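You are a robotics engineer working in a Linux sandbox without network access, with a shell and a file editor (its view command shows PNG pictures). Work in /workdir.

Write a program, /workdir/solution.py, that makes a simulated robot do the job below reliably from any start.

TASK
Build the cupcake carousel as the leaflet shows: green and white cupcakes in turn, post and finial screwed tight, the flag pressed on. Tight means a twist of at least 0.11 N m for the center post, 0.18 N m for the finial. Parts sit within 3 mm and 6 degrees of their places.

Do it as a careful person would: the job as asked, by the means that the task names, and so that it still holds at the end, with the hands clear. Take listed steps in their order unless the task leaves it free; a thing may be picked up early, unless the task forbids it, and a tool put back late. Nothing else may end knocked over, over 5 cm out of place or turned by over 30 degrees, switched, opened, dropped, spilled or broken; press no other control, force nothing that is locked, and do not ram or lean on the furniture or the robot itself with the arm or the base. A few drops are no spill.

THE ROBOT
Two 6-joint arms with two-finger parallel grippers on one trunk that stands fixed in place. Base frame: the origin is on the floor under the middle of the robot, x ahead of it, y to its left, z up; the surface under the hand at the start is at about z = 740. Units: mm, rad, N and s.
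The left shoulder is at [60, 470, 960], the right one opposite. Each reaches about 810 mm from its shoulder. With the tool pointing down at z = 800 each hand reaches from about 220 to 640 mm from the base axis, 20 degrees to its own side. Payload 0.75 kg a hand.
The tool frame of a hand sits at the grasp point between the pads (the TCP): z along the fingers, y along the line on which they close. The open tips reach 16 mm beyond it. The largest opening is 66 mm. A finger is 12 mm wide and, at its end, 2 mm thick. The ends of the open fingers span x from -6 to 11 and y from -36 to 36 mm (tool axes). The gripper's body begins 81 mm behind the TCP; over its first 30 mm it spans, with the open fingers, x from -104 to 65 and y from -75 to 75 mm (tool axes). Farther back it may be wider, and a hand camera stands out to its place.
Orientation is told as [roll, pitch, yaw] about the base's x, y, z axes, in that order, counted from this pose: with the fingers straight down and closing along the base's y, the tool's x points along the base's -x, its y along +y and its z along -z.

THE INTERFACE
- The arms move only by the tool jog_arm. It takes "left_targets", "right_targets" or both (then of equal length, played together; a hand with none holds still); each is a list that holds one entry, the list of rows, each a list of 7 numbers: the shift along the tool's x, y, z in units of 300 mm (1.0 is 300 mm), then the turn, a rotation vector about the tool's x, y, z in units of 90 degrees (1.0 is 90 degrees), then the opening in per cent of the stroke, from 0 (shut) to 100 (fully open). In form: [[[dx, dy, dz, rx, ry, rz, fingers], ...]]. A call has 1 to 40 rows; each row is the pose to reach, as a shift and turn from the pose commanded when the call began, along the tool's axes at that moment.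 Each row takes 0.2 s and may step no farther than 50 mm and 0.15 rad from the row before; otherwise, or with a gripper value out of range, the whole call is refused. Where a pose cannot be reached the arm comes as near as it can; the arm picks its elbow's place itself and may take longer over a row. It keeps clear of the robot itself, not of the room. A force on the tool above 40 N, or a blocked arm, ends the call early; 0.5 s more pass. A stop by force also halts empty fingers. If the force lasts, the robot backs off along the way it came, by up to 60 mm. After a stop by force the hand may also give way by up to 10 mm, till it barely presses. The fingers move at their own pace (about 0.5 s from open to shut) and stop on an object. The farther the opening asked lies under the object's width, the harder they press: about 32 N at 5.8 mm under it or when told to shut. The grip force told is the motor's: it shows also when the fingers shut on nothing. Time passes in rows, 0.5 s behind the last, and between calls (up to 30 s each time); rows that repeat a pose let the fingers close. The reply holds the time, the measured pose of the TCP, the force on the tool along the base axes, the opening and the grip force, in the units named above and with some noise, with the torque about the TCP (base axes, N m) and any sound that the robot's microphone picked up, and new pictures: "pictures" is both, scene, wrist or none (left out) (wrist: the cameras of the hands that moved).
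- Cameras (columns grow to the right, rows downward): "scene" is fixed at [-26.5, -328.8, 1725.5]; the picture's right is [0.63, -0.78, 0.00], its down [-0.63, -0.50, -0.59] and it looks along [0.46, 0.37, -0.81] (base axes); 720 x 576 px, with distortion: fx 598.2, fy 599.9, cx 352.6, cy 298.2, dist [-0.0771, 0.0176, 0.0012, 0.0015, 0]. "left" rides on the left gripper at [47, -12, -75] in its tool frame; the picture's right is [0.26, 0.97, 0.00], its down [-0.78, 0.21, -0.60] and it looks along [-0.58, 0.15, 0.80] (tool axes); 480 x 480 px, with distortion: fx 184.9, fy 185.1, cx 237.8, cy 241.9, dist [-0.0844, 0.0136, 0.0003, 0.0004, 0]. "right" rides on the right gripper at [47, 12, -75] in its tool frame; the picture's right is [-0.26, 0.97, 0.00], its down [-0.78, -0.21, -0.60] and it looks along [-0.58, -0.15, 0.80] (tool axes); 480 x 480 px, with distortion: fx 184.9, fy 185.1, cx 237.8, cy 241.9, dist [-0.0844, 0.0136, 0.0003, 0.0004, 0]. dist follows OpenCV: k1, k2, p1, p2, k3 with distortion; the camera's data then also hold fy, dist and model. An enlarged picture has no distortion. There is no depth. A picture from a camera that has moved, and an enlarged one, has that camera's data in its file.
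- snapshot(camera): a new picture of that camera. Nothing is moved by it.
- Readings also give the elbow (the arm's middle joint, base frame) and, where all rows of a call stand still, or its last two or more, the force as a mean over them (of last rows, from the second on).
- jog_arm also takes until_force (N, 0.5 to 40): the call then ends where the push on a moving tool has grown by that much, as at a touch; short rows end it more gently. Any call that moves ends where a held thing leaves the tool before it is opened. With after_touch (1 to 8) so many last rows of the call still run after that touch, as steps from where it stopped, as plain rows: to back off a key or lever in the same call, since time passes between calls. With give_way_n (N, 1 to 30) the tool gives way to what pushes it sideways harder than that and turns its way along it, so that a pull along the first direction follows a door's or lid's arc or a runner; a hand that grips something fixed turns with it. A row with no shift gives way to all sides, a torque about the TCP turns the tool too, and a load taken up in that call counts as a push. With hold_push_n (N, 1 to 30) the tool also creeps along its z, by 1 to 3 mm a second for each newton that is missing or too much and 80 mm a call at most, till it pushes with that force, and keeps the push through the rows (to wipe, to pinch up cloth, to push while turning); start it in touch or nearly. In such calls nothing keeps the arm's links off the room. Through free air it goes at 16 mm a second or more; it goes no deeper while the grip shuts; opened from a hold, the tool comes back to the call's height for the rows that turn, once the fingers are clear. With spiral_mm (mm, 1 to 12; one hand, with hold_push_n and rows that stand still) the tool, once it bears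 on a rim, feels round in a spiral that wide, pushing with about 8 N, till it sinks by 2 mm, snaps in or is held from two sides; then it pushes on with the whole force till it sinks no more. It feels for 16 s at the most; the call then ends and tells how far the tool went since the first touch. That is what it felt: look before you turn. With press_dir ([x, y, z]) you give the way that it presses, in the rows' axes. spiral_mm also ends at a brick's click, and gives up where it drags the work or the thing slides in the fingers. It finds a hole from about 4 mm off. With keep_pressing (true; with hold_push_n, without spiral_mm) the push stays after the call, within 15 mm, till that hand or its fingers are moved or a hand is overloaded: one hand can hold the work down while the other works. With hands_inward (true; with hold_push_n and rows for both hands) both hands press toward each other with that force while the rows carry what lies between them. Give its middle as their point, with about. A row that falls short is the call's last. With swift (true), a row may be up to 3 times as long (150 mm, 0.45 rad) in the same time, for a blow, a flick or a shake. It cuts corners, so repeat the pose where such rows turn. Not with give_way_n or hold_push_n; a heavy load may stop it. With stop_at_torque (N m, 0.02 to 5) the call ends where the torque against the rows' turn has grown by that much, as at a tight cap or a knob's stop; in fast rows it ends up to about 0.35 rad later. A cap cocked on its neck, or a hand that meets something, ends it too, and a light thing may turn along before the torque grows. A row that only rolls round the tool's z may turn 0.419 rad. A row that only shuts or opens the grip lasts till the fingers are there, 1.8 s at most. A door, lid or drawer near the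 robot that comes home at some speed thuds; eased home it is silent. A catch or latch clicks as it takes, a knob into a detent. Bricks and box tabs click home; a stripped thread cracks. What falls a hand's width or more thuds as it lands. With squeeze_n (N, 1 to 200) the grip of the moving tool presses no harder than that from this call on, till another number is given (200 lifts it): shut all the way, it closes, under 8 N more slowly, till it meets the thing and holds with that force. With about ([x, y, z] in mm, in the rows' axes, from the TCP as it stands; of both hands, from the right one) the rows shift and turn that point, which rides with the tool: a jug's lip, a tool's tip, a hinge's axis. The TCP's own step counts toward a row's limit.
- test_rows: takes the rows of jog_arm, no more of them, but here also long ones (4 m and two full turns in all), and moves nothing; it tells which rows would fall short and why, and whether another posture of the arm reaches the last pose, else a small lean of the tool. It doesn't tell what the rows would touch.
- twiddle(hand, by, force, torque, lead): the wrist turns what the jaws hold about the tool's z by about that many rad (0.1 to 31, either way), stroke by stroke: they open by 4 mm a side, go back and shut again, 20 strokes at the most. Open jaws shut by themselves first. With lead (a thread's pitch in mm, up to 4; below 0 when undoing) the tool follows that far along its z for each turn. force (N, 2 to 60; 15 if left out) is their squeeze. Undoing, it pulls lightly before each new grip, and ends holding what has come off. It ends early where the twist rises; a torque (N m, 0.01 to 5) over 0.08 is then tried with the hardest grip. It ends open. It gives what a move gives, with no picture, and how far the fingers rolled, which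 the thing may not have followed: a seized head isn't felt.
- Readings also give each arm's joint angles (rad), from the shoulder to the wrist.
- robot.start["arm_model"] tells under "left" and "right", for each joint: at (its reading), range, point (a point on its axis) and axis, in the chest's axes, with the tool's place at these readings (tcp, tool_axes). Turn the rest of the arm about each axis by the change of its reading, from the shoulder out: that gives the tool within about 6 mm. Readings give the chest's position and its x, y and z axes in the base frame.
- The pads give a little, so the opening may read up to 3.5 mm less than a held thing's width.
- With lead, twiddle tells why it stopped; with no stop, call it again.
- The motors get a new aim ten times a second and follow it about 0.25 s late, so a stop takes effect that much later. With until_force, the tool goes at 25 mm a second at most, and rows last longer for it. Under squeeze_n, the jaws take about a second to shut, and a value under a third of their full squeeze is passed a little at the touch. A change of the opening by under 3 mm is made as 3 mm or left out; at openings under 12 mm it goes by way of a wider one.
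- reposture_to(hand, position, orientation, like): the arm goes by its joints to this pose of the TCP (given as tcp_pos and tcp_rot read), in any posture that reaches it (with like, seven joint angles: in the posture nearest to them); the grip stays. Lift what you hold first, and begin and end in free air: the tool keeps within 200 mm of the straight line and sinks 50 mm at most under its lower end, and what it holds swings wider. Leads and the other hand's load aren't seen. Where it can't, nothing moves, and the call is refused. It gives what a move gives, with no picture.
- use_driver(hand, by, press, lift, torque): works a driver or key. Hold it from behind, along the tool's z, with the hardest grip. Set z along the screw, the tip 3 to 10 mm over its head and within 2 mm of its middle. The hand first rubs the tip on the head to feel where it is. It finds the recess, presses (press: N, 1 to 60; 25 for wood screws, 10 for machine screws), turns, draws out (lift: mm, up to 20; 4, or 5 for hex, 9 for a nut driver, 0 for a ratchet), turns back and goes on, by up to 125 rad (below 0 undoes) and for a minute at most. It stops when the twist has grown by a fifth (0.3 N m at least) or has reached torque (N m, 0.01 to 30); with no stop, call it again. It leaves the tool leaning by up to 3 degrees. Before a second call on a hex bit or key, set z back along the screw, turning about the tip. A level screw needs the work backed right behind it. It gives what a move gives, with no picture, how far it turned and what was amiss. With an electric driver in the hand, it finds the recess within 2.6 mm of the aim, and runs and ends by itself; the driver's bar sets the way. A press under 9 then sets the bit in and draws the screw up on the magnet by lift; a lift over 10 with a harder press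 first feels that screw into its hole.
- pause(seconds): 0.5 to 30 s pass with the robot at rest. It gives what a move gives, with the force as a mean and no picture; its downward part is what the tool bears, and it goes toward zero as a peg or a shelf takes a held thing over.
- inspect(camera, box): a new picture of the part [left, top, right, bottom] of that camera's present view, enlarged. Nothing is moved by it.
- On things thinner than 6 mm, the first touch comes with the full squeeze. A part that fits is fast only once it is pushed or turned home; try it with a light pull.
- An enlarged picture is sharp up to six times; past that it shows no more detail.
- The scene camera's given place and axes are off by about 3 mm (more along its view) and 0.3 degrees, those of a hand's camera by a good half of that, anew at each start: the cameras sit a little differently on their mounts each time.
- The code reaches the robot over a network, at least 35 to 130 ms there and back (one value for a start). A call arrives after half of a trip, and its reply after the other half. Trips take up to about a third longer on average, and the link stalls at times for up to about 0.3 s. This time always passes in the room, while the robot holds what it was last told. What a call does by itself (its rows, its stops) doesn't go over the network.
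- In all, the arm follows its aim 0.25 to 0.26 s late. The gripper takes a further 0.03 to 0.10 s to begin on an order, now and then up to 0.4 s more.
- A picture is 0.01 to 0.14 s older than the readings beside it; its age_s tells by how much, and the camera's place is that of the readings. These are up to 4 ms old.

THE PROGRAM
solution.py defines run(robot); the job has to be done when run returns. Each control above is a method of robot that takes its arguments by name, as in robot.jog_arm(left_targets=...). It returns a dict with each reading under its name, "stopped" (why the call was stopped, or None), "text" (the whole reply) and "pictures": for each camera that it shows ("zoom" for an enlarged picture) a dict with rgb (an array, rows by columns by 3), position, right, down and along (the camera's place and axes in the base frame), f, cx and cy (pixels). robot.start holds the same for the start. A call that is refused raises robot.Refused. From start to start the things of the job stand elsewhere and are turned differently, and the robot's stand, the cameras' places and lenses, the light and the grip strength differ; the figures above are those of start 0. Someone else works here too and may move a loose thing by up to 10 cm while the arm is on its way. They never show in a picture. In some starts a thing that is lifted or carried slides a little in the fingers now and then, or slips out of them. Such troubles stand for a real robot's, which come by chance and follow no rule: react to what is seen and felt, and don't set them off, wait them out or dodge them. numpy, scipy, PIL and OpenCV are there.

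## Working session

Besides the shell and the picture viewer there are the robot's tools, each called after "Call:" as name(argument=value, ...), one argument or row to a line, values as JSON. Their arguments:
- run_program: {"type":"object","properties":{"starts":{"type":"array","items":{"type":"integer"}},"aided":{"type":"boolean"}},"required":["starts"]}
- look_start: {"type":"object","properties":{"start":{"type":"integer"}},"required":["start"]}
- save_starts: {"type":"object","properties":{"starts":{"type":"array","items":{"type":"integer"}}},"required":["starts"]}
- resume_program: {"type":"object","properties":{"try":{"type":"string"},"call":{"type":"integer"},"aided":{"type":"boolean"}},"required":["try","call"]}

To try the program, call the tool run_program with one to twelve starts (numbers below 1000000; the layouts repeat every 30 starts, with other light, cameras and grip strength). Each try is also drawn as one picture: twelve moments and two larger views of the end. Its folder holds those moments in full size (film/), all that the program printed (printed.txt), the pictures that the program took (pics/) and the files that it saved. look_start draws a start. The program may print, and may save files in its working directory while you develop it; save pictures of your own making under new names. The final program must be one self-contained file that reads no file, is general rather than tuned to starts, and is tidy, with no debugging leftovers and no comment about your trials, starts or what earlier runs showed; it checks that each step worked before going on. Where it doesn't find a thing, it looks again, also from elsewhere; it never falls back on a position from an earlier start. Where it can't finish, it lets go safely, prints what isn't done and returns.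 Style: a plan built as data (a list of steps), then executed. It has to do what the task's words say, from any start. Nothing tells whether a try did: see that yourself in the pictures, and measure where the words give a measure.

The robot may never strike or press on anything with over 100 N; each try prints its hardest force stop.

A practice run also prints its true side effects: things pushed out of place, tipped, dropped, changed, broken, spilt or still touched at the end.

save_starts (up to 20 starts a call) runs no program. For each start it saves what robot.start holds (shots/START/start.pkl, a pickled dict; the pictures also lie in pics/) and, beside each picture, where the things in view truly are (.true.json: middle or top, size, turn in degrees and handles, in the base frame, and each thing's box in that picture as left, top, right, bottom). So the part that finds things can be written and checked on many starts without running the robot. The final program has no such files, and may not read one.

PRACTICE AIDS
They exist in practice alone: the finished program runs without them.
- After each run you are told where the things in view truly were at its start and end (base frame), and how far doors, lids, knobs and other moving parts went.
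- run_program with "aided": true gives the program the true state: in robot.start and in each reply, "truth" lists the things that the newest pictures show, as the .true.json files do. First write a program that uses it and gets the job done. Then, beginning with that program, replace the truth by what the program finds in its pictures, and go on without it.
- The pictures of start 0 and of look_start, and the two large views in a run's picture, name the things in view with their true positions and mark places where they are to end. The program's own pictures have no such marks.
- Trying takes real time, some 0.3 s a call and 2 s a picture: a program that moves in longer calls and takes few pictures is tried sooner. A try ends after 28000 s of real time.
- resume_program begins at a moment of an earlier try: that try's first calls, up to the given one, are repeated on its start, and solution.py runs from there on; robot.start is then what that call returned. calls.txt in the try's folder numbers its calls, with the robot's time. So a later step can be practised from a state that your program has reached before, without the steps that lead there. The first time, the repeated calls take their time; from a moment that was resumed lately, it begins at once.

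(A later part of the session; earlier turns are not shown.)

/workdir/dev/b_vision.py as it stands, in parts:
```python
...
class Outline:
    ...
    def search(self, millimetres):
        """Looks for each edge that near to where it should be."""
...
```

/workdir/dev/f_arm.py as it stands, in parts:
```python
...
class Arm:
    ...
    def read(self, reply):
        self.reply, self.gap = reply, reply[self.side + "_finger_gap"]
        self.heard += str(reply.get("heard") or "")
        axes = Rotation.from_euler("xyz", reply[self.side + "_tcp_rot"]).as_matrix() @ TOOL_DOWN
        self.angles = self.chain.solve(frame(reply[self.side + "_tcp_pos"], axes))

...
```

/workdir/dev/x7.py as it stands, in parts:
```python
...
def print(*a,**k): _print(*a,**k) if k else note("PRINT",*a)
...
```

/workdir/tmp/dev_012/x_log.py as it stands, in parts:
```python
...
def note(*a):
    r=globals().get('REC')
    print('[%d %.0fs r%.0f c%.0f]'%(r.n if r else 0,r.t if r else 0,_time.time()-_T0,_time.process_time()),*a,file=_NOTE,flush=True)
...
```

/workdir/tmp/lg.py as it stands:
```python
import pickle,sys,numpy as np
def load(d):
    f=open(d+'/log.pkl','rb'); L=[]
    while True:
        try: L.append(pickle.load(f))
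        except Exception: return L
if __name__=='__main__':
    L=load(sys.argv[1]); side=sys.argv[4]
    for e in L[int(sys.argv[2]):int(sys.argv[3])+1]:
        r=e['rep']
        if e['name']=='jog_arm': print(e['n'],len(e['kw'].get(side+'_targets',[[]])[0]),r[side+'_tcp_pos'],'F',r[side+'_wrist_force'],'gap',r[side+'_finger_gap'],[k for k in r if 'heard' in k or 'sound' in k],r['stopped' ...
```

Call:
run_program(
  starts=[2,4,6,8,12,41,44,39,35,48,31,33],
  aided=true,
)

```text
start 2: the program ran to its end; ended at 1389 s after 943 calls; force stops 0; side effects: none; picture: runs/013_start2/film.png
truly, at the start (base frame, mm): mirror drum middle [345.0, -413.0, 800.0], turned 51.0 degrees; mini cupcake middle [468.0, 551.0, 766.0], turned -138.0 degrees; mini cupcake middle [611.0, 12.0, 766.0], turned -147.0 degrees; mini cupcake middle [436.0, 310.0, 766.0], turned 81.0 degrees; mini cupcake middle [351.0, 302.0, 766.0], turned 3.0 degrees; mini cupcake middle [561.0, 525.0, 766.0], turned -32.0 degrees; mini cupcake middle [646.0, 270.0, 766.0], turned 70.0 degrees; twisted pole middle [554.0, 410.0, 810.0], turned -87.0 degrees; twisted pole middle [556.0, 370.0, 810.0], turned -87.0 degrees; twisted pole middle [558.0, 330.0, 810.0], turned -87.0 degrees; twisted pole middle [560.0, 290.0, 810.0], turned -87.0 degrees; twisted pole middle [562.0, 250.0, 810.0], turned -87.0 degrees; twisted pole middle [564.0, 210.0, 810.0], turned -87.0 degrees; striped canopy middle [581.0, -260.0, 774.0], turned -79.0 degrees; center post middle [330.0, -188.0, 842.0], turned -100.0 degrees; finial middle [272.0, -13.0, 754.0], turned 165.0 degrees
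truly, at the end (base frame, mm): mirror drum middle [444.0, 49.0, 820.0], turned -31.0 degrees; mini cupcake middle [410.0, 107.0, 786.0], turned -46.0 degrees; mini cupcake middle [477.0, 107.0, 786.0], turned 174.0 degrees; mini cupcake middle [512.0, 50.0, 786.0], turned -125.0 degrees; mini cupcake middle [478.0, -9.0, 786.0], turned -100.0 degrees; mini cupcake middle [412.0, -10.0, 786.0], turned -44.0 degrees; mini cupcake middle [378.0, 48.0, 786.0], turned 63.0 degrees; twisted pole middle [358.0, -2.0, 828.0], turned -65.0 degrees; twisted pole middle [443.0, 149.0, 828.0], turned -97.0 degrees; twisted pole middle [357.0, 98.0, 828.0], turned -98.0 degrees; twisted pole middle [532.0, 1.0, 828.0], turned -116.0 degrees; twisted pole middle [446.0, -51.0, 828.0], turned -123.0 degrees; twisted pole middle [531.0, 100.0, 828.0], turned -111.0 degrees; striped canopy middle [445.0, 49.0, 900.0], turned -89.0 degrees; center post middle [444.0, 49.0, 852.0], turned -90.0 degrees; finial middle [444.0, 49.0, 953.0], turned 167.0 degrees
steps done 17 t 1388.8

start 4: the program ran to its end; ended at 1515 s after 1102 calls; force stops 0; side effects: none; picture: runs/013_start4/film.png
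truly, at the start (base frame, mm): mirror drum middle [449.0, -434.0, 800.0], turned -173.0 degrees; mini cupcake middle [337.0, 180.0, 766.0], turned -123.0 degrees; mini cupcake middle [333.0, 22.0, 766.0], turned -105.0 degrees; mini cupcake middle [743.0, 456.0, 766.0], turned 87.0 degrees; mini cupcake middle [597.0, 240.0, 766.0], turned 125.0 degrees; mini cupcake middle [382.0, 275.0, 766.0], turned 20.0 degrees; mini cupcake middle [328.0, 350.0, 766.0], turned 39.0 degrees; twisted pole middle [531.0, 494.0, 810.0], turned -90.0 degrees; twisted pole middle [531.0, 454.0, 810.0], turned -90.0 degrees; twisted pole middle [531.0, 414.0, 810.0], turned -90.0 degrees; twisted pole middle [531.0, 374.0, 810.0], turned -90.0 degrees; twisted pole middle [531.0, 334.0, 810.0], turned -90.0 degrees; twisted pole middle [531.0, 294.0, 810.0], turned -90.0 degrees; striped canopy middle [521.0, -215.0, 774.0], turned 179.0 degrees; center post middle [329.0, -178.0, 842.0], turned -86.0 degrees; finial middle [287.0, -359.0, 754.0], turned -153.0 degrees
truly, at the end (base frame, mm): mirror drum middle [495.0, 50.0, 820.0], turned 90.0 degrees; mini cupcake middle [561.0, 49.0, 786.0], turned 81.0 degrees; mini cupcake middle [529.0, -8.0, 786.0], turned -121.0 degrees; mini cupcake middle [462.0, 108.0, 786.0], turned 111.0 degrees; mini cupcake middle [529.0, 108.0, 786.0], turned 79.0 degrees; mini cupcake middle [461.0, -8.0, 786.0], turned -108.0 degrees; mini cupcake middle [428.0, 49.0, 786.0], turned -133.0 degrees; twisted pole middle [582.0, 100.0, 828.0], turned -135.0 degrees; twisted pole middle [582.0, 0.0, 828.0], turned -103.0 degrees; twisted pole middle [495.0, -50.0, 828.0], turned 7.0 degrees; twisted pole middle [409.0, 100.0, 828.0], turned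 -93.0 degrees; twisted pole middle [408.0, 0.0, 828.0], turned -106.0 degrees; twisted pole middle [495.0, 150.0, 828.0], turned -106.0 degrees; striped canopy middle [495.0, 50.0, 900.0], turned 90.0 degrees; center post middle [495.0, 50.0, 852.0], turned -114.0 degrees; finial middle [495.0, 50.0, 953.0], turned -151.0 degrees
steps done 17 t 1514.6

start 6: the program ran to its end; ended at 1377 s after 968 calls; force stops 0; side effects: none; picture: runs/013_start6/film.png
truly, at the start (base frame, mm): mirror drum middle [434.0, -328.0, 800.0], turned 68.0 degrees; mini cupcake middle [345.0, 312.0, 766.0], turned 157.0 degrees; mini cupcake middle [334.0, -36.0, 766.0], turned 169.0 degrees; mini cupcake middle [475.0, 396.0, 766.0], turned -72.0 degrees; mini cupcake middle [460.0, 216.0, 766.0], turned -22.0 degrees; mini cupcake middle [412.0, 320.0, 766.0], turned 22.0 degrees; mini cupcake middle [378.0, 424.0, 766.0], turned 171.0 degrees; twisted pole middle [638.0, 433.0, 810.0], turned -101.0 degrees; twisted pole middle [631.0, 393.0, 810.0], turned -101.0 degrees; twisted pole middle [624.0, 354.0, 810.0], turned -101.0 degrees; twisted pole middle [616.0, 315.0, 810.0], turned -101.0 degrees; twisted pole middle [609.0, 275.0, 810.0], turned -101.0 degrees; twisted pole middle [601.0, 236.0, 810.0], turned -101.0 degrees; striped canopy middle [637.0, -238.0, 774.0], turned -2.0 degrees; center post middle [352.0, -126.0, 842.0], turned -95.0 degrees; finial middle [416.0, -214.0, 754.0], turned 137.0 degrees
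truly, at the end (base frame, mm): mirror drum middle [495.0, 51.0, 820.0], turned -44.0 degrees; mini cupcake middle [563.0, 51.0, 786.0], turned -23.0 degrees; mini cupcake middle [529.0, -7.0, 786.0], turned 52.0 degrees; mini cupcake middle [462.0, 109.0, 786.0], turned -80.0 degrees; mini cupcake middle [529.0, 109.0, 786.0], turned -67.0 degrees; mini cupcake middle [463.0, -8.0, 786.0], turned 171.0 degrees; mini cupcake middle [429.0, 49.0, 786.0], turned -85.0 degrees; twisted pole middle [409.0, 0.0, 828.0], turned -138.0 degrees; twisted pole middle [409.0, 100.0, 828.0], turned -121.0 degrees; twisted pole middle [582.0, 2.0, 828.0], turned -105.0 degrees; twisted pole middle [496.0, -49.0, 828.0], turned -130.0 degrees; twisted pole middle [495.0, 151.0, 828.0], turned -108.0 degrees; twisted pole middle [582.0, 101.0, 828.0], turned -115.0 degrees; striped canopy middle [496.0, 51.0, 900.0], turned 30.0 degrees; finial middle [495.0, 51.0, 953.0], turned 50.0 degrees; pennant flag middle [481.0, 45.0, 991.0], turned -157.0 degrees
steps done 17 t 1377.4

start 8: the program ran to its end; ended at 1477 s after 1045 calls; force stops 0; side effects: none; picture: runs/013_start8/film.png
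truly, at the start (base frame, mm): mirror drum middle [345.0, -446.0, 800.0], turned 106.0 degrees; mini cupcake middle [535.0, 276.0, 766.0], turned 123.0 degrees; mini cupcake middle [398.0, 422.0, 766.0], turned -18.0 degrees; mini cupcake middle [509.0, 468.0, 766.0], turned -39.0 degrees; mini cupcake middle [380.0, 281.0, 766.0], turned -145.0 degrees; mini cupcake middle [596.0, 365.0, 766.0], turned 90.0 degrees; mini cupcake middle [455.0, 341.0, 766.0], turned 109.0 degrees; twisted pole middle [673.0, 346.0, 810.0], turned -91.0 degrees; twisted pole middle [672.0, 306.0, 810.0], turned -91.0 degrees; twisted pole middle [672.0, 266.0, 810.0], turned -91.0 degrees; twisted pole middle [671.0, 227.0, 810.0], turned -91.0 degrees; twisted pole middle [671.0, 187.0, 810.0], turned -91.0 degrees; twisted pole middle [670.0, 147.0, 810.0], turned -91.0 degrees; striped canopy middle [598.0, -270.0, 774.0], turned 83.0 degrees; center post middle [364.0, -181.0, 842.0], turned -72.0 degrees; finial middle [293.0, -204.0, 754.0], turned 59.0 degrees
truly, at the end (base frame, mm): mirror drum middle [494.0, 51.0, 820.0], turned -90.0 degrees; mini cupcake middle [461.0, -8.0, 786.0], turned 23.0 degrees; mini cupcake middle [427.0, 49.0, 786.0], turned 162.0 degrees; mini cupcake middle [562.0, 50.0, 786.0], turned -25.0 degrees; mini cupcake middle [529.0, 108.0, 786.0], turned -177.0 degrees; mini cupcake middle [461.0, 107.0, 786.0], turned 76.0 degrees; mini cupcake middle [528.0, -7.0, 786.0], turned 124.0 degrees; twisted pole middle [581.0, 0.0, 828.0], turned -98.0 degrees; twisted pole middle [581.0, 100.0, 828.0], turned -115.0 degrees; twisted pole middle [494.0, -50.0, 828.0], turned -132.0 degrees; twisted pole middle [495.0, 150.0, 828.0], turned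 -79.0 degrees; twisted pole middle [408.0, 0.0, 828.0], turned -100.0 degrees; twisted pole middle [408.0, 100.0, 828.0], turned -62.0 degrees; striped canopy middle [494.0, 50.0, 900.0], turned 150.0 degrees; finial middle [494.0, 50.0, 953.0], turned 150.0 degrees; pennant flag middle [481.0, 41.0, 991.0], turned -148.0 degrees
steps done 17 t 1476.7

start 12: the program ran to its end; ended at 1568 s after 1165 calls; force stops 0; side effects: none; picture: runs/013_start12/film.png
truly, at the start (base frame, mm): mirror drum middle [418.0, -330.0, 800.0], turned 94.0 degrees; mini cupcake middle [340.0, -36.0, 766.0], turned 179.0 degrees; mini cupcake middle [401.0, 415.0, 766.0], turned -92.0 degrees; mini cupcake middle [700.0, 334.0, 766.0], turned -62.0 degrees; mini cupcake middle [315.0, 259.0, 766.0], turned -63.0 degrees; mini cupcake middle [404.0, 227.0, 766.0], turned -101.0 degrees; mini cupcake middle [392.0, 531.0, 766.0], turned 90.0 degrees; twisted pole middle [504.0, 392.0, 810.0], turned -62.0 degrees; twisted pole middle [523.0, 357.0, 810.0], turned -62.0 degrees; twisted pole middle [542.0, 322.0, 810.0], turned -62.0 degrees; twisted pole middle [561.0, 286.0, 810.0], turned -62.0 degrees; twisted pole middle [580.0, 251.0, 810.0], turned -62.0 degrees; twisted pole middle [599.0, 216.0, 810.0], turned -62.0 degrees; striped canopy middle [608.0, -286.0, 774.0], turned 81.0 degrees; center post middle [331.0, -118.0, 842.0], turned -80.0 degrees; finial middle [303.0, -415.0, 754.0], turned 109.0 degrees
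truly, at the end (base frame, mm): mirror drum middle [496.0, 51.0, 820.0], turned -87.0 degrees; mini cupcake middle [463.0, -7.0, 786.0], turned 106.0 degrees; mini cupcake middle [530.0, 109.0, 786.0], turned -142.0 degrees; mini cupcake middle [463.0, 108.0, 786.0], turned -46.0 degrees; mini cupcake middle [529.0, -7.0, 786.0], turned 9.0 degrees; mini cupcake middle [562.0, 50.0, 786.0], turned 108.0 degrees; mini cupcake middle [429.0, 50.0, 786.0], turned 52.0 degrees; twisted pole middle [582.0, 1.0, 828.0], turned -100.0 degrees; twisted pole middle [582.0, 101.0, 828.0], turned -85.0 degrees; twisted pole middle [496.0, -49.0, 828.0], turned 43.0 degrees; twisted pole middle [409.0, 100.0, 828.0], turned -62.0 degrees; twisted pole middle [495.0, 150.0, 828.0], turned -77.0 degrees; twisted pole middle [409.0, 0.0, 828.0], turned -75.0 degrees; striped canopy middle [495.0, 50.0, 900.0], turned 30.0 degrees; finial middle [495.0, 51.0, 953.0], turned -107.0 degrees; pennant flag middle [490.0, 36.0, 991.0], turned -111.0 degrees
steps done 17 t 1568.2

start 41: the program ran to its end; ended at 1266 s after 930 calls; force stops 0; side effects: none; picture: runs/013_start41/film.png
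truly, at the start (base frame, mm): mirror drum middle [337.0, -303.0, 800.0], turned -25.0 degrees; mini cupcake middle [286.0, 324.0, 766.0], turned -18.0 degrees; mini cupcake middle [278.0, 121.0, 766.0], turned -52.0 degrees; mini cupcake middle [620.0, 73.0, 766.0], turned -71.0 degrees; mini cupcake middle [484.0, 273.0, 766.0], turned -24.0 degrees; mini cupcake middle [662.0, 410.0, 766.0], turned -80.0 degrees; mini cupcake middle [360.0, 470.0, 766.0], turned 117.0 degrees; twisted pole middle [573.0, 478.0, 810.0], turned -90.0 degrees; twisted pole middle [572.0, 438.0, 810.0], turned -90.0 degrees; twisted pole middle [572.0, 398.0, 810.0], turned -90.0 degrees; twisted pole middle [572.0, 358.0, 810.0], turned -90.0 degrees; twisted pole middle [572.0, 318.0, 810.0], turned -90.0 degrees; twisted pole middle [571.0, 278.0, 810.0], turned -90.0 degrees; striped canopy middle [581.0, -171.0, 774.0], turned -9.0 degrees; center post middle [348.0, -85.0, 842.0], turned -103.0 degrees; finial middle [408.0, -201.0, 754.0], turned 120.0 degrees
truly, at the end (base frame, mm): mirror drum middle [445.0, 100.0, 820.0], turned 110.0 degrees; mini cupcake middle [512.0, 101.0, 786.0], turned 49.0 degrees; mini cupcake middle [479.0, 43.0, 786.0], turned -91.0 degrees; mini cupcake middle [411.0, 41.0, 786.0], turned -28.0 degrees; mini cupcake middle [479.0, 159.0, 786.0], turned -68.0 degrees; mini cupcake middle [379.0, 100.0, 786.0], turned -146.0 degrees; twisted pole middle [359.0, 50.0, 828.0], turned -93.0 degrees; twisted pole middle [359.0, 150.0, 828.0], turned -91.0 degrees; twisted pole middle [445.0, 200.0, 828.0], turned -77.0 degrees; twisted pole middle [445.0, 0.0, 828.0], turned -123.0 degrees; twisted pole middle [532.0, 150.0, 828.0], turned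 -91.0 degrees; twisted pole middle [532.0, 50.0, 828.0], turned -100.0 degrees; striped canopy middle [445.0, 100.0, 900.0], turned 90.0 degrees; center post middle [445.0, 100.0, 852.0], turned -93.0 degrees; finial middle [445.0, 100.0, 953.0], turned 11.0 degrees; pennant flag middle [442.0, 85.0, 991.0], turned -102.0 degrees
steps done 17 t 1265.9

start 44: the program ran to its end; ended at 1745 s after 1157 calls; force stops 1, the hardest at 40 N; side effects: none; picture: runs/013_start44/film.png
truly, at the start (base frame, mm): mirror drum middle [325.0, -439.0, 800.0], turned 3.0 degrees; mini cupcake middle [400.0, 229.0, 766.0], turned -24.0 degrees; mini cupcake middle [652.0, 71.0, 766.0], turned -78.0 degrees; mini cupcake middle [424.0, 414.0, 766.0], turned 95.0 degrees; mini cupcake middle [322.0, 296.0, 766.0], turned -137.0 degrees; mini cupcake middle [691.0, 304.0, 766.0], turned 90.0 degrees; mini cupcake middle [484.0, 374.0, 766.0], turned -84.0 degrees; twisted pole middle [560.0, 412.0, 810.0], turned -76.0 degrees; twisted pole middle [570.0, 373.0, 810.0], turned -76.0 degrees; twisted pole middle [579.0, 334.0, 810.0], turned -76.0 degrees; twisted pole middle [589.0, 295.0, 810.0], turned -76.0 degrees; twisted pole middle [598.0, 256.0, 810.0], turned -76.0 degrees; twisted pole middle [608.0, 217.0, 810.0], turned -76.0 degrees; striped canopy middle [601.0, -258.0, 774.0], turned -90.0 degrees; center post middle [377.0, -144.0, 842.0], turned -79.0 degrees; finial middle [330.0, -36.0, 754.0], turned -175.0 degrees
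truly, at the end (base frame, mm): mini cupcake middle [429.0, 50.0, 786.0], turned -33.0 degrees; mini cupcake middle [462.0, -8.0, 786.0], turned 159.0 degrees; mini cupcake middle [529.0, -5.0, 786.0], turned -158.0 degrees; twisted pole middle [409.0, 1.0, 828.0], turned -91.0 degrees; twisted pole middle [582.0, 2.0, 828.0], turned -96.0 degrees; twisted pole middle [581.0, 102.0, 828.0], turned -91.0 degrees; twisted pole middle [496.0, -48.0, 828.0], turned -105.0 degrees; twisted pole middle [408.0, 100.0, 828.0], turned -77.0 degrees; striped canopy middle [495.0, 52.0, 900.0], turned 151.0 degrees; finial middle [495.0, 51.0, 953.0], turned 148.0 degrees; pennant flag middle [503.0, 37.0, 991.0], turned -62.0 degrees
steps done 17 t 1744.7

start 39: the program ran to its end; ended at 1487 s after 986 calls; force stops 0; side effects: none; picture: runs/013_start39/film.png
truly, at the start (base frame, mm): mirror drum middle [418.0, -317.0, 800.0], turned -10.0 degrees; mini cupcake middle [504.0, 326.0, 766.0], turned 179.0 degrees; mini cupcake middle [380.0, 462.0, 766.0], turned 161.0 degrees; mini cupcake middle [424.0, 370.0, 766.0], turned -164.0 degrees; mini cupcake middle [583.0, 469.0, 766.0], turned -93.0 degrees; mini cupcake middle [414.0, 558.0, 766.0], turned 58.0 degrees; mini cupcake middle [496.0, 476.0, 766.0], turned -23.0 degrees; twisted pole middle [689.0, 469.0, 810.0], turned -102.0 degrees; twisted pole middle [681.0, 429.0, 810.0], turned -102.0 degrees; twisted pole middle [673.0, 390.0, 810.0], turned -102.0 degrees; twisted pole middle [665.0, 351.0, 810.0], turned -102.0 degrees; twisted pole middle [657.0, 312.0, 810.0], turned -102.0 degrees; twisted pole middle [649.0, 273.0, 810.0], turned -102.0 degrees; striped canopy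 middle [615.0, -233.0, 774.0], turned 94.0 degrees; center post middle [389.0, -71.0, 842.0], turned -99.0 degrees; finial middle [335.0, 46.0, 754.0], turned -137.0 degrees
truly, at the end (base frame, mm): mirror drum middle [495.0, 101.0, 820.0], turned 117.0 degrees; mini cupcake middle [462.0, 43.0, 786.0], turned -173.0 degrees; mini cupcake middle [428.0, 100.0, 786.0], turned -36.0 degrees; mini cupcake middle [460.0, 159.0, 786.0], turned -50.0 degrees; mini cupcake middle [529.0, 159.0, 786.0], turned -160.0 degrees; mini cupcake middle [561.0, 101.0, 786.0], turned 91.0 degrees; mini cupcake middle [528.0, 43.0, 786.0], turned 121.0 degrees; twisted pole middle [581.0, 151.0, 828.0], turned -139.0 degrees; twisted pole middle [582.0, 51.0, 828.0], turned -130.0 degrees; twisted pole middle [496.0, 1.0, 828.0], turned -92.0 degrees; twisted pole middle [408.0, 150.0, 828.0], turned -89.0 degrees; twisted pole middle [494.0, 201.0, 828.0], turned -93.0 degrees; twisted pole middle [409.0, 51.0, 828.0], turned -130.0 degrees; striped canopy middle [495.0, 101.0, 900.0], turned 150.0 degrees; center post middle [495.0, 101.0, 852.0], turned -93.0 degrees; finial middle [495.0, 101.0, 953.0], turned 173.0 degrees
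steps done 17 t 1486.5

start 35: the program ran to its end; ended at 1289 s after 938 calls; force stops 0; side effects: none; picture: runs/013_start35/film.png
truly, at the start (base frame, mm): mirror drum middle [387.0, -341.0, 800.0], turned 24.0 degrees; mini cupcake middle [625.0, 555.0, 766.0], turned 69.0 degrees; mini cupcake middle [464.0, 352.0, 766.0], turned 131.0 degrees; mini cupcake middle [333.0, 242.0, 766.0], turned 67.0 degrees; mini cupcake middle [467.0, 436.0, 766.0], turned -117.0 degrees; mini cupcake middle [689.0, 292.0, 766.0], turned 174.0 degrees; mini cupcake middle [477.0, 501.0, 766.0], turned -177.0 degrees; twisted pole middle [610.0, 475.0, 810.0], turned -90.0 degrees; twisted pole middle [610.0, 435.0, 810.0], turned -90.0 degrees; twisted pole middle [610.0, 395.0, 810.0], turned -90.0 degrees; twisted pole middle [610.0, 355.0, 810.0], turned -90.0 degrees; twisted pole middle [610.0, 315.0, 810.0], turned -90.0 degrees; twisted pole middle [610.0, 275.0, 810.0], turned -90.0 degrees; striped canopy middle [587.0, -316.0, 774.0], turned -114.0 degrees; center post middle [370.0, -99.0, 842.0], turned -92.0 degrees; finial middle [293.0, -50.0, 754.0], turned -174.0 degrees
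truly, at the end (base frame, mm): mirror drum middle [494.0, 100.0, 820.0], turned -43.0 degrees; mini cupcake middle [461.0, 43.0, 786.0], turned 114.0 degrees; mini cupcake middle [527.0, 43.0, 786.0], turned 54.0 degrees; mini cupcake middle [561.0, 101.0, 786.0], turned -125.0 degrees; mini cupcake middle [427.0, 100.0, 786.0], turned -146.0 degrees; mini cupcake middle [462.0, 158.0, 786.0], turned -180.0 degrees; mini cupcake middle [529.0, 158.0, 786.0], turned -103.0 degrees; twisted pole middle [581.0, 50.0, 828.0], turned -68.0 degrees; twisted pole middle [581.0, 149.0, 828.0], turned -103.0 degrees; twisted pole middle [494.0, 0.0, 828.0], turned -110.0 degrees; twisted pole middle [495.0, 200.0, 828.0], turned -91.0 degrees; twisted pole middle [408.0, 51.0, 828.0], turned -106.0 degrees; twisted pole middle [408.0, 150.0, 828.0], turned -102.0 degrees; striped canopy middle [494.0, 101.0, 900.0], turned -150.0 degrees; center post middle [494.0, 100.0, 852.0], turned -78.0 degrees; finial middle [494.0, 100.0, 953.0], turned 159.0 degrees
steps done 17 t 1289.2

start 48: the program ran to its end; ended at 1634 s after 1186 calls; force stops 0; side effects: none; picture: runs/013_start48/film.png
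truly, at the start (base frame, mm): mirror drum middle [390.0, -514.0, 800.0], turned -170.0 degrees; mini cupcake middle [475.0, 445.0, 766.0], turned 155.0 degrees; mini cupcake middle [558.0, 464.0, 766.0], turned -39.0 degrees; mini cupcake middle [383.0, 1.0, 766.0], turned 176.0 degrees; mini cupcake middle [511.0, 175.0, 766.0], turned -122.0 degrees; mini cupcake middle [401.0, 182.0, 766.0], turned 91.0 degrees; mini cupcake middle [455.0, 307.0, 766.0], turned -161.0 degrees; twisted pole middle [719.0, 297.0, 810.0], turned -110.0 degrees; twisted pole middle [705.0, 259.0, 810.0], turned -110.0 degrees; twisted pole middle [691.0, 222.0, 810.0], turned -110.0 degrees; twisted pole middle [678.0, 184.0, 810.0], turned -110.0 degrees; twisted pole middle [664.0, 147.0, 810.0], turned -110.0 degrees; twisted pole middle [650.0, 109.0, 810.0], turned -110.0 degrees; striped canopy middle [599.0, -340.0, 774.0], turned 168.0 degrees; center post middle [410.0, -245.0, 842.0], turned -91.0 degrees; finial middle [454.0, -521.0, 754.0], turned -72.0 degrees
truly, at the end (base frame, mm): mini cupcake middle [512.0, -109.0, 786.0], turned 140.0 degrees; mini cupcake middle [478.0, -51.0, 786.0], turned 170.0 degrees; mini cupcake middle [577.0, -109.0, 786.0], turned -135.0 degrees; mini cupcake middle [512.0, 8.0, 786.0], turned -74.0 degrees; mini cupcake middle [579.0, 7.0, 786.0], turned 64.0 degrees; twisted pole middle [459.0, 0.0, 828.0], turned -120.0 degrees; twisted pole middle [546.0, 49.0, 828.0], turned -120.0 degrees; twisted pole middle [631.0, -101.0, 828.0], turned -150.0 degrees; twisted pole middle [545.0, -151.0, 828.0], turned -137.0 degrees; twisted pole middle [458.0, -100.0, 828.0], turned -134.0 degrees; twisted pole middle [632.0, -1.0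, 828.0], turned -158.0 degrees; striped canopy middle [545.0, -50.0, 900.0], turned -151.0 degrees; center post middle [545.0, -51.0, 852.0], turned -84.0 degrees; finial middle [545.0, -51.0, 953.0], turned -124.0 degrees; pennant flag middle [540.0, -66.0, 991.0], turned -107.0 degrees; peg block middle [410.0, -314.0, 750.0], turned -91.0 degrees
steps done 17 t 1633.6

start 31: the program ran to its end; ended at 1675 s after 1149 calls; force stops 0; side effects: none; picture: runs/013_start31/film.png
truly, at the start (base frame, mm): mirror drum middle [393.0, -438.0, 800.0], turned -5.0 degrees; mini cupcake middle [689.0, 206.0, 766.0], turned -174.0 degrees; mini cupcake middle [476.0, 348.0, 766.0], turned -16.0 degrees; mini cupcake middle [369.0, 277.0, 766.0], turned 134.0 degrees; mini cupcake middle [388.0, 172.0, 766.0], turned -165.0 degrees; mini cupcake middle [340.0, 387.0, 766.0], turned -75.0 degrees; mini cupcake middle [482.0, 229.0, 766.0], turned -93.0 degrees; twisted pole middle [590.0, 370.0, 810.0], turned -85.0 degrees; twisted pole middle [593.0, 330.0, 810.0], turned -85.0 degrees; twisted pole middle [597.0, 290.0, 810.0], turned -85.0 degrees; twisted pole middle [600.0, 250.0, 810.0], turned -85.0 degrees; twisted pole middle [604.0, 210.0, 810.0], turned -85.0 degrees; twisted pole middle [607.0, 171.0, 810.0], turned -85.0 degrees; striped canopy middle [588.0, -303.0, 774.0], turned 8.0 degrees; center post middle [376.0, -184.0, 842.0], turned -100.0 degrees; finial middle [308.0, -74.0, 754.0], turned -178.0 degrees
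truly, at the end (base frame, mm): mirror drum middle [496.0, 3.0, 820.0], turned -82.0 degrees; mini cupcake middle [461.0, 59.0, 786.0], turned -139.0 degrees; mini cupcake middle [527.0, 61.0, 786.0], turned 159.0 degrees; mini cupcake middle [563.0, 4.0, 786.0], turned 13.0 degrees; mini cupcake middle [531.0, -55.0, 786.0], turned 171.0 degrees; mini cupcake middle [463.0, -56.0, 786.0], turned 140.0 degrees; mini cupcake middle [429.0, 1.0, 786.0], turned -107.0 degrees; twisted pole middle [408.0, 51.0, 828.0], turned -111.0 degrees; twisted pole middle [410.0, -49.0, 828.0], turned -128.0 degrees; twisted pole middle [583.0, -45.0, 828.0], turned -111.0 degrees; twisted pole middle [581.0, 55.0, 828.0], turned -98.0 degrees; twisted pole middle [493.0, 103.0, 828.0], turned -99.0 degrees; twisted pole middle [498.0, -97.0, 828.0], turned -119.0 degrees; striped canopy middle [496.0, 3.0, 900.0], turned 31.0 degrees; center post middle [496.0, 3.0, 852.0], turned -99.0 degrees; finial middle [496.0, 3.0, 953.0], turned -121.0 degrees
steps done 17 t 1675.2

start 33: the program ran to its end; ended at 1412 s after 1009 calls; force stops 0; side effects: none; picture: runs/013_start33/film.png
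truly, at the start (base frame, mm): mirror drum middle [304.0, -380.0, 800.0], turned 41.0 degrees; mini cupcake middle [275.0, 152.0, 766.0], turned 105.0 degrees; mini cupcake middle [426.0, 456.0, 766.0], turned -60.0 degrees; mini cupcake middle [636.0, 263.0, 766.0], turned -44.0 degrees; mini cupcake middle [316.0, 342.0, 766.0], turned -92.0 degrees; mini cupcake middle [632.0, 374.0, 766.0], turned -161.0 degrees; mini cupcake middle [291.0, 418.0, 766.0], turned -137.0 degrees; twisted pole middle [543.0, 512.0, 810.0], turned -100.0 degrees; twisted pole middle [536.0, 473.0, 810.0], turned -100.0 degrees; twisted pole middle [529.0, 433.0, 810.0], turned -100.0 degrees; twisted pole middle [523.0, 394.0, 810.0], turned -100.0 degrees; twisted pole middle [516.0, 354.0, 810.0], turned -100.0 degrees; twisted pole middle [509.0, 315.0, 810.0], turned -100.0 degrees; striped canopy middle [551.0, -207.0, 774.0], turned 128.0 degrees; center post middle [333.0, -90.0, 842.0], turned -93.0 degrees; finial middle [277.0, -250.0, 753.0], turned 178.0 degrees
truly, at the end (base frame, mm): mirror drum middle [444.0, 100.0, 820.0], turned 177.0 degrees; mini cupcake middle [411.0, 42.0, 786.0], turned 165.0 degrees; mini cupcake middle [479.0, 157.0, 786.0], turned -129.0 degrees; mini cupcake middle [512.0, 100.0, 786.0], turned -128.0 degrees; mini cupcake middle [411.0, 158.0, 786.0], turned 152.0 degrees; mini cupcake middle [377.0, 100.0, 786.0], turned 132.0 degrees; twisted pole middle [531.0, 50.0, 828.0], turned -131.0 degrees; twisted pole middle [358.0, 51.0, 828.0], turned -99.0 degrees; twisted pole middle [358.0, 150.0, 828.0], turned -100.0 degrees; twisted pole middle [532.0, 150.0, 828.0], turned -114.0 degrees; twisted pole middle [445.0, 200.0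, 828.0], turned -91.0 degrees; twisted pole middle [444.0, 0.0, 828.0], turned -124.0 degrees; striped canopy middle [445.0, 100.0, 900.0], turned -150.0 degrees; finial middle [445.0, 100.0, 953.0], turned 135.0 degrees; pennant flag middle [442.0, 85.0, 991.0], turned -99.0 degrees; pole block middle [526.0, 414.0, 750.0], turned -100.0 degrees
steps done 17 t 1412.1
```

```bash
cd /workdir && cp solution.py tmp/solution_013.py && mkdir -p tmp/dev_013 && cp dev/*.py tmp/dev_013/ && for d in runs/013_start*; do echo "== $d $(tail -n1 $d/note.txt | cut -c1-40)"; grep -E "PRINT|TEXT|REFUSED|Trace|draw_rack|survey|\[14\. " $d/note.txt | grep -v "is built" | grep -v ">> survey \[" | grep -v "survey \[.*None" | cut -c1-170; grep -E "press .*\(14" $d/note.txt | cut -c1-200; done
```

```text
== runs/013_start12 [1165 1568s r2609 c98] end
[467 637s r1083 c41] PRINT Trying again: the green cupcake does not go into its place.
[484 649s r1107 c42] PRINT Trying again: the green cupcake does not go into its place.
[731 961s r1579 c72] PRINT Trying again: the pole does not go into its place.
[1154 1551s r2586 c97] TEXT None ['heard: snap']
[1154 1551s r2586 c97] press right (14.00 22.00 30.00 38.00 46.00 54.00)  -> None off[ 0.  -0.5 -0.4] tilt[-0.8 -0.6] push38 F[7.4, 9.4, 24.0] snap
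== runs/013_start2 [943 1389s r2569 c91] end
[431 652s r1376 c44] PRINT Trying again: no hand can bring a white cupcake to its place.
[431 652s r1376 c44] >> draw_rack white cupcake
[443 677s r1409 c44] draw_rack white cupcake -> True 
[443 677s r1409 c44] >> survey
[465 714s r1458 c50] survey -> None 
[931 1369s r2531 c87] TEXT None ['heard: snap']
[931 1369s r2531 c87] press right (14.00 22.00 30.00 38.00 46.00 54.00)  -> None off[-3.2 -3.9 -9.7] tilt[0.9 2. ] push38 F[2.6, 5.1, 23.7] snap
== runs/013_start31 [1149 1675s r2946 c104] end
[394 576s r1244 c33] PRINT Trying again: the white cupcake is not where it was.
[394 576s r1244 c33] >> survey
[417 625s r1296 c39] survey -> None 
[474 714s r1432 c47] PRINT Trying again: no hand can bring a green cupcake to its place.
[474 714s r1432 c47] >> draw_rack green cupcake
[485 735s r1458 c47] draw_rack green cupcake -> True 
[485 735s r1458 c47] >> survey
[507 776s r1502 c52] survey -> None 
[1138 1655s r2920 c103] TEXT None ['heard: snap']
[1138 1655s r2920 c103] press right (14.00 22.00 30.00 38.00 46.00 54.00)  -> None off[-0.6 -2.1 -4.1] tilt[0.1 1. ] push38 F[-1.9, -0.1, 20.3] snap
== runs/013_start33 [1009 1412s r2748 c92] end
[659 887s r1816 c64] PRINT Trying again: the canopy does not go into its place.
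[735 960s r1960 c71] PRINT Trying again: the finial is not where it was.
[735 960s r1960 c71] >> survey
[756 999s r2006 c77] survey -> None 
[983 1370s r2682 c89] PRINT Trying again: the flag is not home.
[998 1397s r2723 c91] TEXT None ['heard: snap']
[974 1363s r2661 c88] press right (14.00 22.00 30.00 38.00 46.00 54.00)  -> None off[-1.2 -1.4 -5.5] tilt[0.9 1.7] push54 F[2.9, 7.0, 32.4] 
[998 1397s r2723 c91] press left (14.00 22.00 30.00 38.00 46.00 54.00)  -> None off[ 0.3 -0.1  1.7] tilt[-0.2 -0.3] push30 F[0.9, -1.6, 19.2] snap
== runs/013_start35 [938 1289s r2520 c79] end
[390 559s r1313 c38] PRINT Trying again: no hand can bring a green cupcake to its place.
[390 559s r1313 c38] >> draw_rack green cupcake
[400 581s r1337 c38] draw_rack green cupcake -> True 
[400 581s r1337 c38] >> survey
[422 619s r1383 c43] survey -> None 
[927 1274s r2499 c78] TEXT None ['heard: snap']
[927 1274s r2499 c78] press right (14.00 22.00 30.00 38.00 46.00 54.00)  -> None off[ 0.6 -0.2  1.1] tilt[-0.9  0.1] push30 F[1.9, 3.6, 22.1] snap
== runs/013_start39 [986 1486s r2384 c114] end
[421 627s r1035 c46] PRINT Trying again: the green cupcake does not go into its place.
[484 713s r1170 c61] PRINT Trying again: the pole is not where it was.
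[484 713s r1170 c61] >> survey
[505 752s r1219 c70] survey -> None 
[656 945s r1496 c86] PRINT Trying again: the pole is not where it was.
[656 945s r1496 c86] >> survey
[678 990s r1553 c93] survey -> None 
[975 1470s r2359 c113] TEXT None ['heard: snap']
[975 1470s r2359 c113] press right (14.00 22.00 30.00 38.00 46.00 54.00)  -> None off[-0.7 -1.5  0.9] tilt[0.6 0.6] push30 F[7.8, 12.1, 19.6] snap
== runs/013_start4 [1102 1515s r2525 c118] end
[142 172s r495 c25] PRINT Trying again: the center post does not go into its place.
[377 516s r924 c40] PRINT Trying again: the green cupcake does not go into its place.
[435 571s r1024 c47] PRINT Trying again: the white cupcake is not where it was.
[435 571s r1024 c47] >> survey
[456 611s r1078 c58] survey -> None 
[591 799s r1341 c70] PRINT Trying again: the white cupcake does not go into its place.
[1091 1498s r2502 c117] TEXT None ['heard: snap']
[1091 1498s r2502 c117] press right (14.00 22.00 30.00 38.00 46.00 54.00)  -> None off[-0.5 -1.2 -0.2] tilt[-0.7  0.4] push30 F[-1.6, 0.5, 16.0] snap
== runs/013_start41 [930 1266s r2540 c76] end
[397 545s r1315 c37] PRINT Trying again: the green cupcake does not go into its place.
[412 555s r1337 c38] PRINT Trying again: the green cupcake does not go into its place.
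[919 1248s r2513 c75] TEXT None ['heard: snap']
[919 1248s r2513 c75] press right (14.00 22.00 30.00 38.00 46.00 54.00)  -> None off[-0.  -0.5 -2.3] tilt[-0.6  1.3] push30 F[2.8, 5.5, 18.8] snap
== runs/013_start44 [1157 1745s r3114 c138] end
[410 574s r1289 c35] PRINT Trying again: the green cupcake is not where it was.
[410 574s r1289 c35] >> survey
[432 616s r1335 c40] survey -> None 
[745 1058s r1998 c86] PRINT Trying again: the canopy can't be put there as it is held.
[746 1058s r2000 c86] PRINT Trying again: the canopy can't be put there as it is held.
[1049 1569s r2858 c115] PRINT Trying again: the flag does not go into its place.
[1070 1594s r2914 c121] TEXT stopped in row 3 (right hand): the force on the tool passed its limit at 40 N (the readings are from after the stop); the commanded pose is n
[1076 1600s r2927 c123] PRINT Trying again: the flag does not go into its place.
[1087 1622s r2952 c125] PRINT Trying again: the flag is not where it was.
[1087 1622s r2952 c125] >> survey
[1109 1667s r3001 c132] survey -> None 
[1145 1723s r3084 c137] TEXT None ['heard: snap']
[1044 1562s r2835 c113] press right (14.00 22.00 30.00 38.00 46.00 54.00)  -> None off[  0.2  -6.3 -19.2] tilt[0.1 0.6] push54 F[5.8, 6.3, 32.4] 
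[1069 1593s r2911 c121] press right (14.00 22.00 30.00 38.00 46.00 54.00)  -> None off[ -4.   -4.3 -21.8] tilt[2.5 0.7] push54 F[7.9, 11.7, 31.6] 
[1145 1723s r3084 c137] press right (14.00 22.00 30.00 38.00 46.00 54.00)  -> None off[-0.6 -0.2 -0.4] tilt[ 0.8 -0. ] push30 F[0.1, 0.3, 21.1] snap
== runs/013_start48 [1186 1634s r3096 c93] end
[435 637s r1409 c42] PRINT Trying again: the green cupcake does not go into its place.
[452 650s r1441 c44] PRINT Trying again: the green cupcake does not go into its place.
[516 739s r1568 c49] PRINT Trying again: the green cupcake does not go into its place.
[1175 1617s r3071 c92] TEXT None ['heard: snap']
[1175 1617s r3071 c92] press right (14.00 22.00 30.00 38.00 46.00 54.00)  -> None off[-0.7  0.6 -0.5] tilt[-0.2  0.1] push30 F[4.3, 3.8, 21.8] snap
== runs/013_start6 [968 1377s r2231 c81] end
[956 1354s r2197 c79] TEXT None ['heard: snap']
[956 1354s r2197 c79] press right (14.00 22.00 30.00 38.00 46.00 54.00)  -> None off[-1.7 -1.3 -6.5] tilt[ 1.1 -0.5] push38 F[5.2, 2.6, 19.3] snap
== runs/013_start8 [1045 1477s r2733 c86] end
[354 532s r1226 c34] PRINT Trying again: the white cupcake does not go into its place.
[368 541s r1246 c35] PRINT Trying again: the white cupcake does not go into its place.
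[1004 1416s r2623 c80] PRINT Trying again: the flag does not go into its place.
[1033 1453s r2700 c84] TEXT None ['heard: snap']
[1033 1453s r2700 c84] press right (14.00 22.00 30.00 38.00 46.00 54.00)  -> None off[-1.1 -2.2 -4.9] tilt[ 0.1 -0.1] push38 F[9.0, 10.4, 24.6] snap
```

```bash
cd /workdir && ls runs/013_start44 | head -20; cat runs/013_start44/printed.txt; grep -i -E "turn|went|knob" runs/013_start44/*.txt | grep -v note.txt | head -5 | cut -c1-300; du -sh runs; df -h /workdir | tail -1
```

```text
calls.txt
film
film.png
log.pkl
note.txt
pics
printed.txt
s1007.pkl
s1009.pkl
s1013.pkl
s1019.pkl
s1022.pkl
s1025.pkl
s1028.pkl
s1038.pkl
s1048.pkl
s1050.pkl
s1052.pkl
s1055.pkl
s1063.pkl
steps done 17 t 1744.7
5.1G	runs
/dev/vda        252G  6.5G   75G   8% /
```

```bash
cd /workdir && cat > tmp/snap.py <<'E'
import sys,re,glob; sys.path.insert(0,'tmp')
from lg import load
import numpy as np
for d in sorted(glob.glob('runs/%s_start*'%sys.argv[1])):
    N=open(d+'/note.txt').read().split('\n'); L={e['n']:e for e in load(d)}; last=None
    for i,l in enumerate(N):
        if 'choose' in l and 'flag' in l: last=re.search(r'\((\w+ flag T.*lean-?\d+)',l).group(1)
        m=re.match(r'\[(\d+) .*press (\w+) \(14',l)
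        if m:
            n=int(m.group(1)); side=m.group(2); k=n
            while L[k]['name']=='jog_arm': k-=1
            z0=None; out=[]
            for j in range(k+1,n+1):
                r=L[j]['rep']; z=r[side+'_tcp_pos'][2]; z0=z0 or z
                out.append('%.1f/%s%s'%(z-z0,np.round(r[side+'_wrist_force']).astype(int).tolist(),'*' if r.get('heard') else ''))
            print(d[9:],last,'grip %.0f gap %.1f>%.1f'%(L[k+1]['rep'][side+'_finger_force'],L[k+1]['rep'][side+'_finger_gap'],r[side+'_finger_gap']),' '.join(out).replace(', ',','))
E
python3 tmp/snap.py 013
```

```text
start12 right flag T[ 5.7  0.  17.7] lean-45 grip 33 gap 11.3>11.3 0.0/[7,6,9] 0.1/[5,8,12] 0.2/[4,7,17] -2.1/[7,9,24]*
start2 right flag T[ 4.  -0.  18.9] lean30 grip 31 gap 11.6>10.6 0.0/[-1,0,7] -0.2/[0,0,13] -1.5/[0,3,15] -11.2/[3,5,24]*
start31 right flag T[ 4.   0.5 18.9] lean-30 grip 32 gap 11.6>11.6 0.0/[-1,-1,7] -0.1/[-3,-2,11] 0.0/[-2,-1,17] -5.8/[-2,0,20]*
start33 right flag T[ 5.7  0.  17.7] lean-45 grip 33 gap 10.7>10.4 0.0/[3,4,8] -0.3/[3,4,13] -0.6/[5,10,18] -2.3/[3,6,21] -2.5/[-1,4,25] -2.8/[3,7,32]
start33 left flag T[-2.  -0.5 19.7] lean-15 grip 33 gap 11.8>11.7 0.0/[0,1,8] -0.3/[1,-1,15] -1.4/[1,-2,19]*
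start35 right flag T[ 6.6 -1.8 16.2] lean58 grip 33 gap 11.8>11.8 0.0/[4,5,10] 0.2/[6,9,14] -1.2/[2,4,22]*
start39 right flag T[-0.8  6.2 17. ] lean51 grip 29 gap 11.9>11.9 0.0/[4,4,11] 0.1/[4,6,13] -0.8/[8,12,20]*
start4 right flag T[ 5.7  0.  17.7] lean-45 grip 25 gap 11.5>11.5 0.0/[3,3,12] -0.1/[6,7,16] -1.3/[-2,0,16]*
start41 right flag T[ 5.7  0.  17.7] lean-45 grip 26 gap 11.5>11.5 0.0/[0,-1,10] -0.1/[2,4,13] -4.2/[3,6,19]*
start44 right flag T[ 5.6 -0.7 17.7] lean-45 grip 28 gap 11.7>11.8 0.0/[0,-2,7] -0.1/[1,-3,13] -0.5/[3,3,17] -3.6/[1,-3,20] -10.5/[4,5,27] -10.6/[6,6,32]
start44 right flag T[ 5.6 -0.7 17.7] lean-45 grip 28 gap 11.8>10.3 0.0/[0,-1,5] -0.1/[2,3,11] -0.2/[3,2,16] -8.5/[5,6,20] -8.7/[7,7,23] -8.9/[8,12,32]
start44 right flag T[-1.3 -9.7 15.9] lean-55 grip 28 gap 11.8>11.8 0.0/[1,1,11] -0.2/[3,5,15] -1.2/[0,0,21]*
start48 right flag T[ 5.7  0.  17.7] lean-45 grip 33 gap 11.5>11.5 0.0/[-3,-1,10] -0.1/[-2,0,16] -1.8/[4,4,22]*
start6 right flag T[ 5.7  0.  17.7] lean-45 grip 27 gap 11.6>11.6 0.0/[4,5,12] 0.1/[0,0,13] 0.1/[0,-1,18] -7.9/[5,3,19]*
start8 right flag T[ 4.8  0.  18.4] lean-37 grip 32 gap 11.5>11.5 0.0/[4,3,8] 0.1/[4,2,16] 0.0/[10,10,18] -6.4/[9,10,25]*
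```

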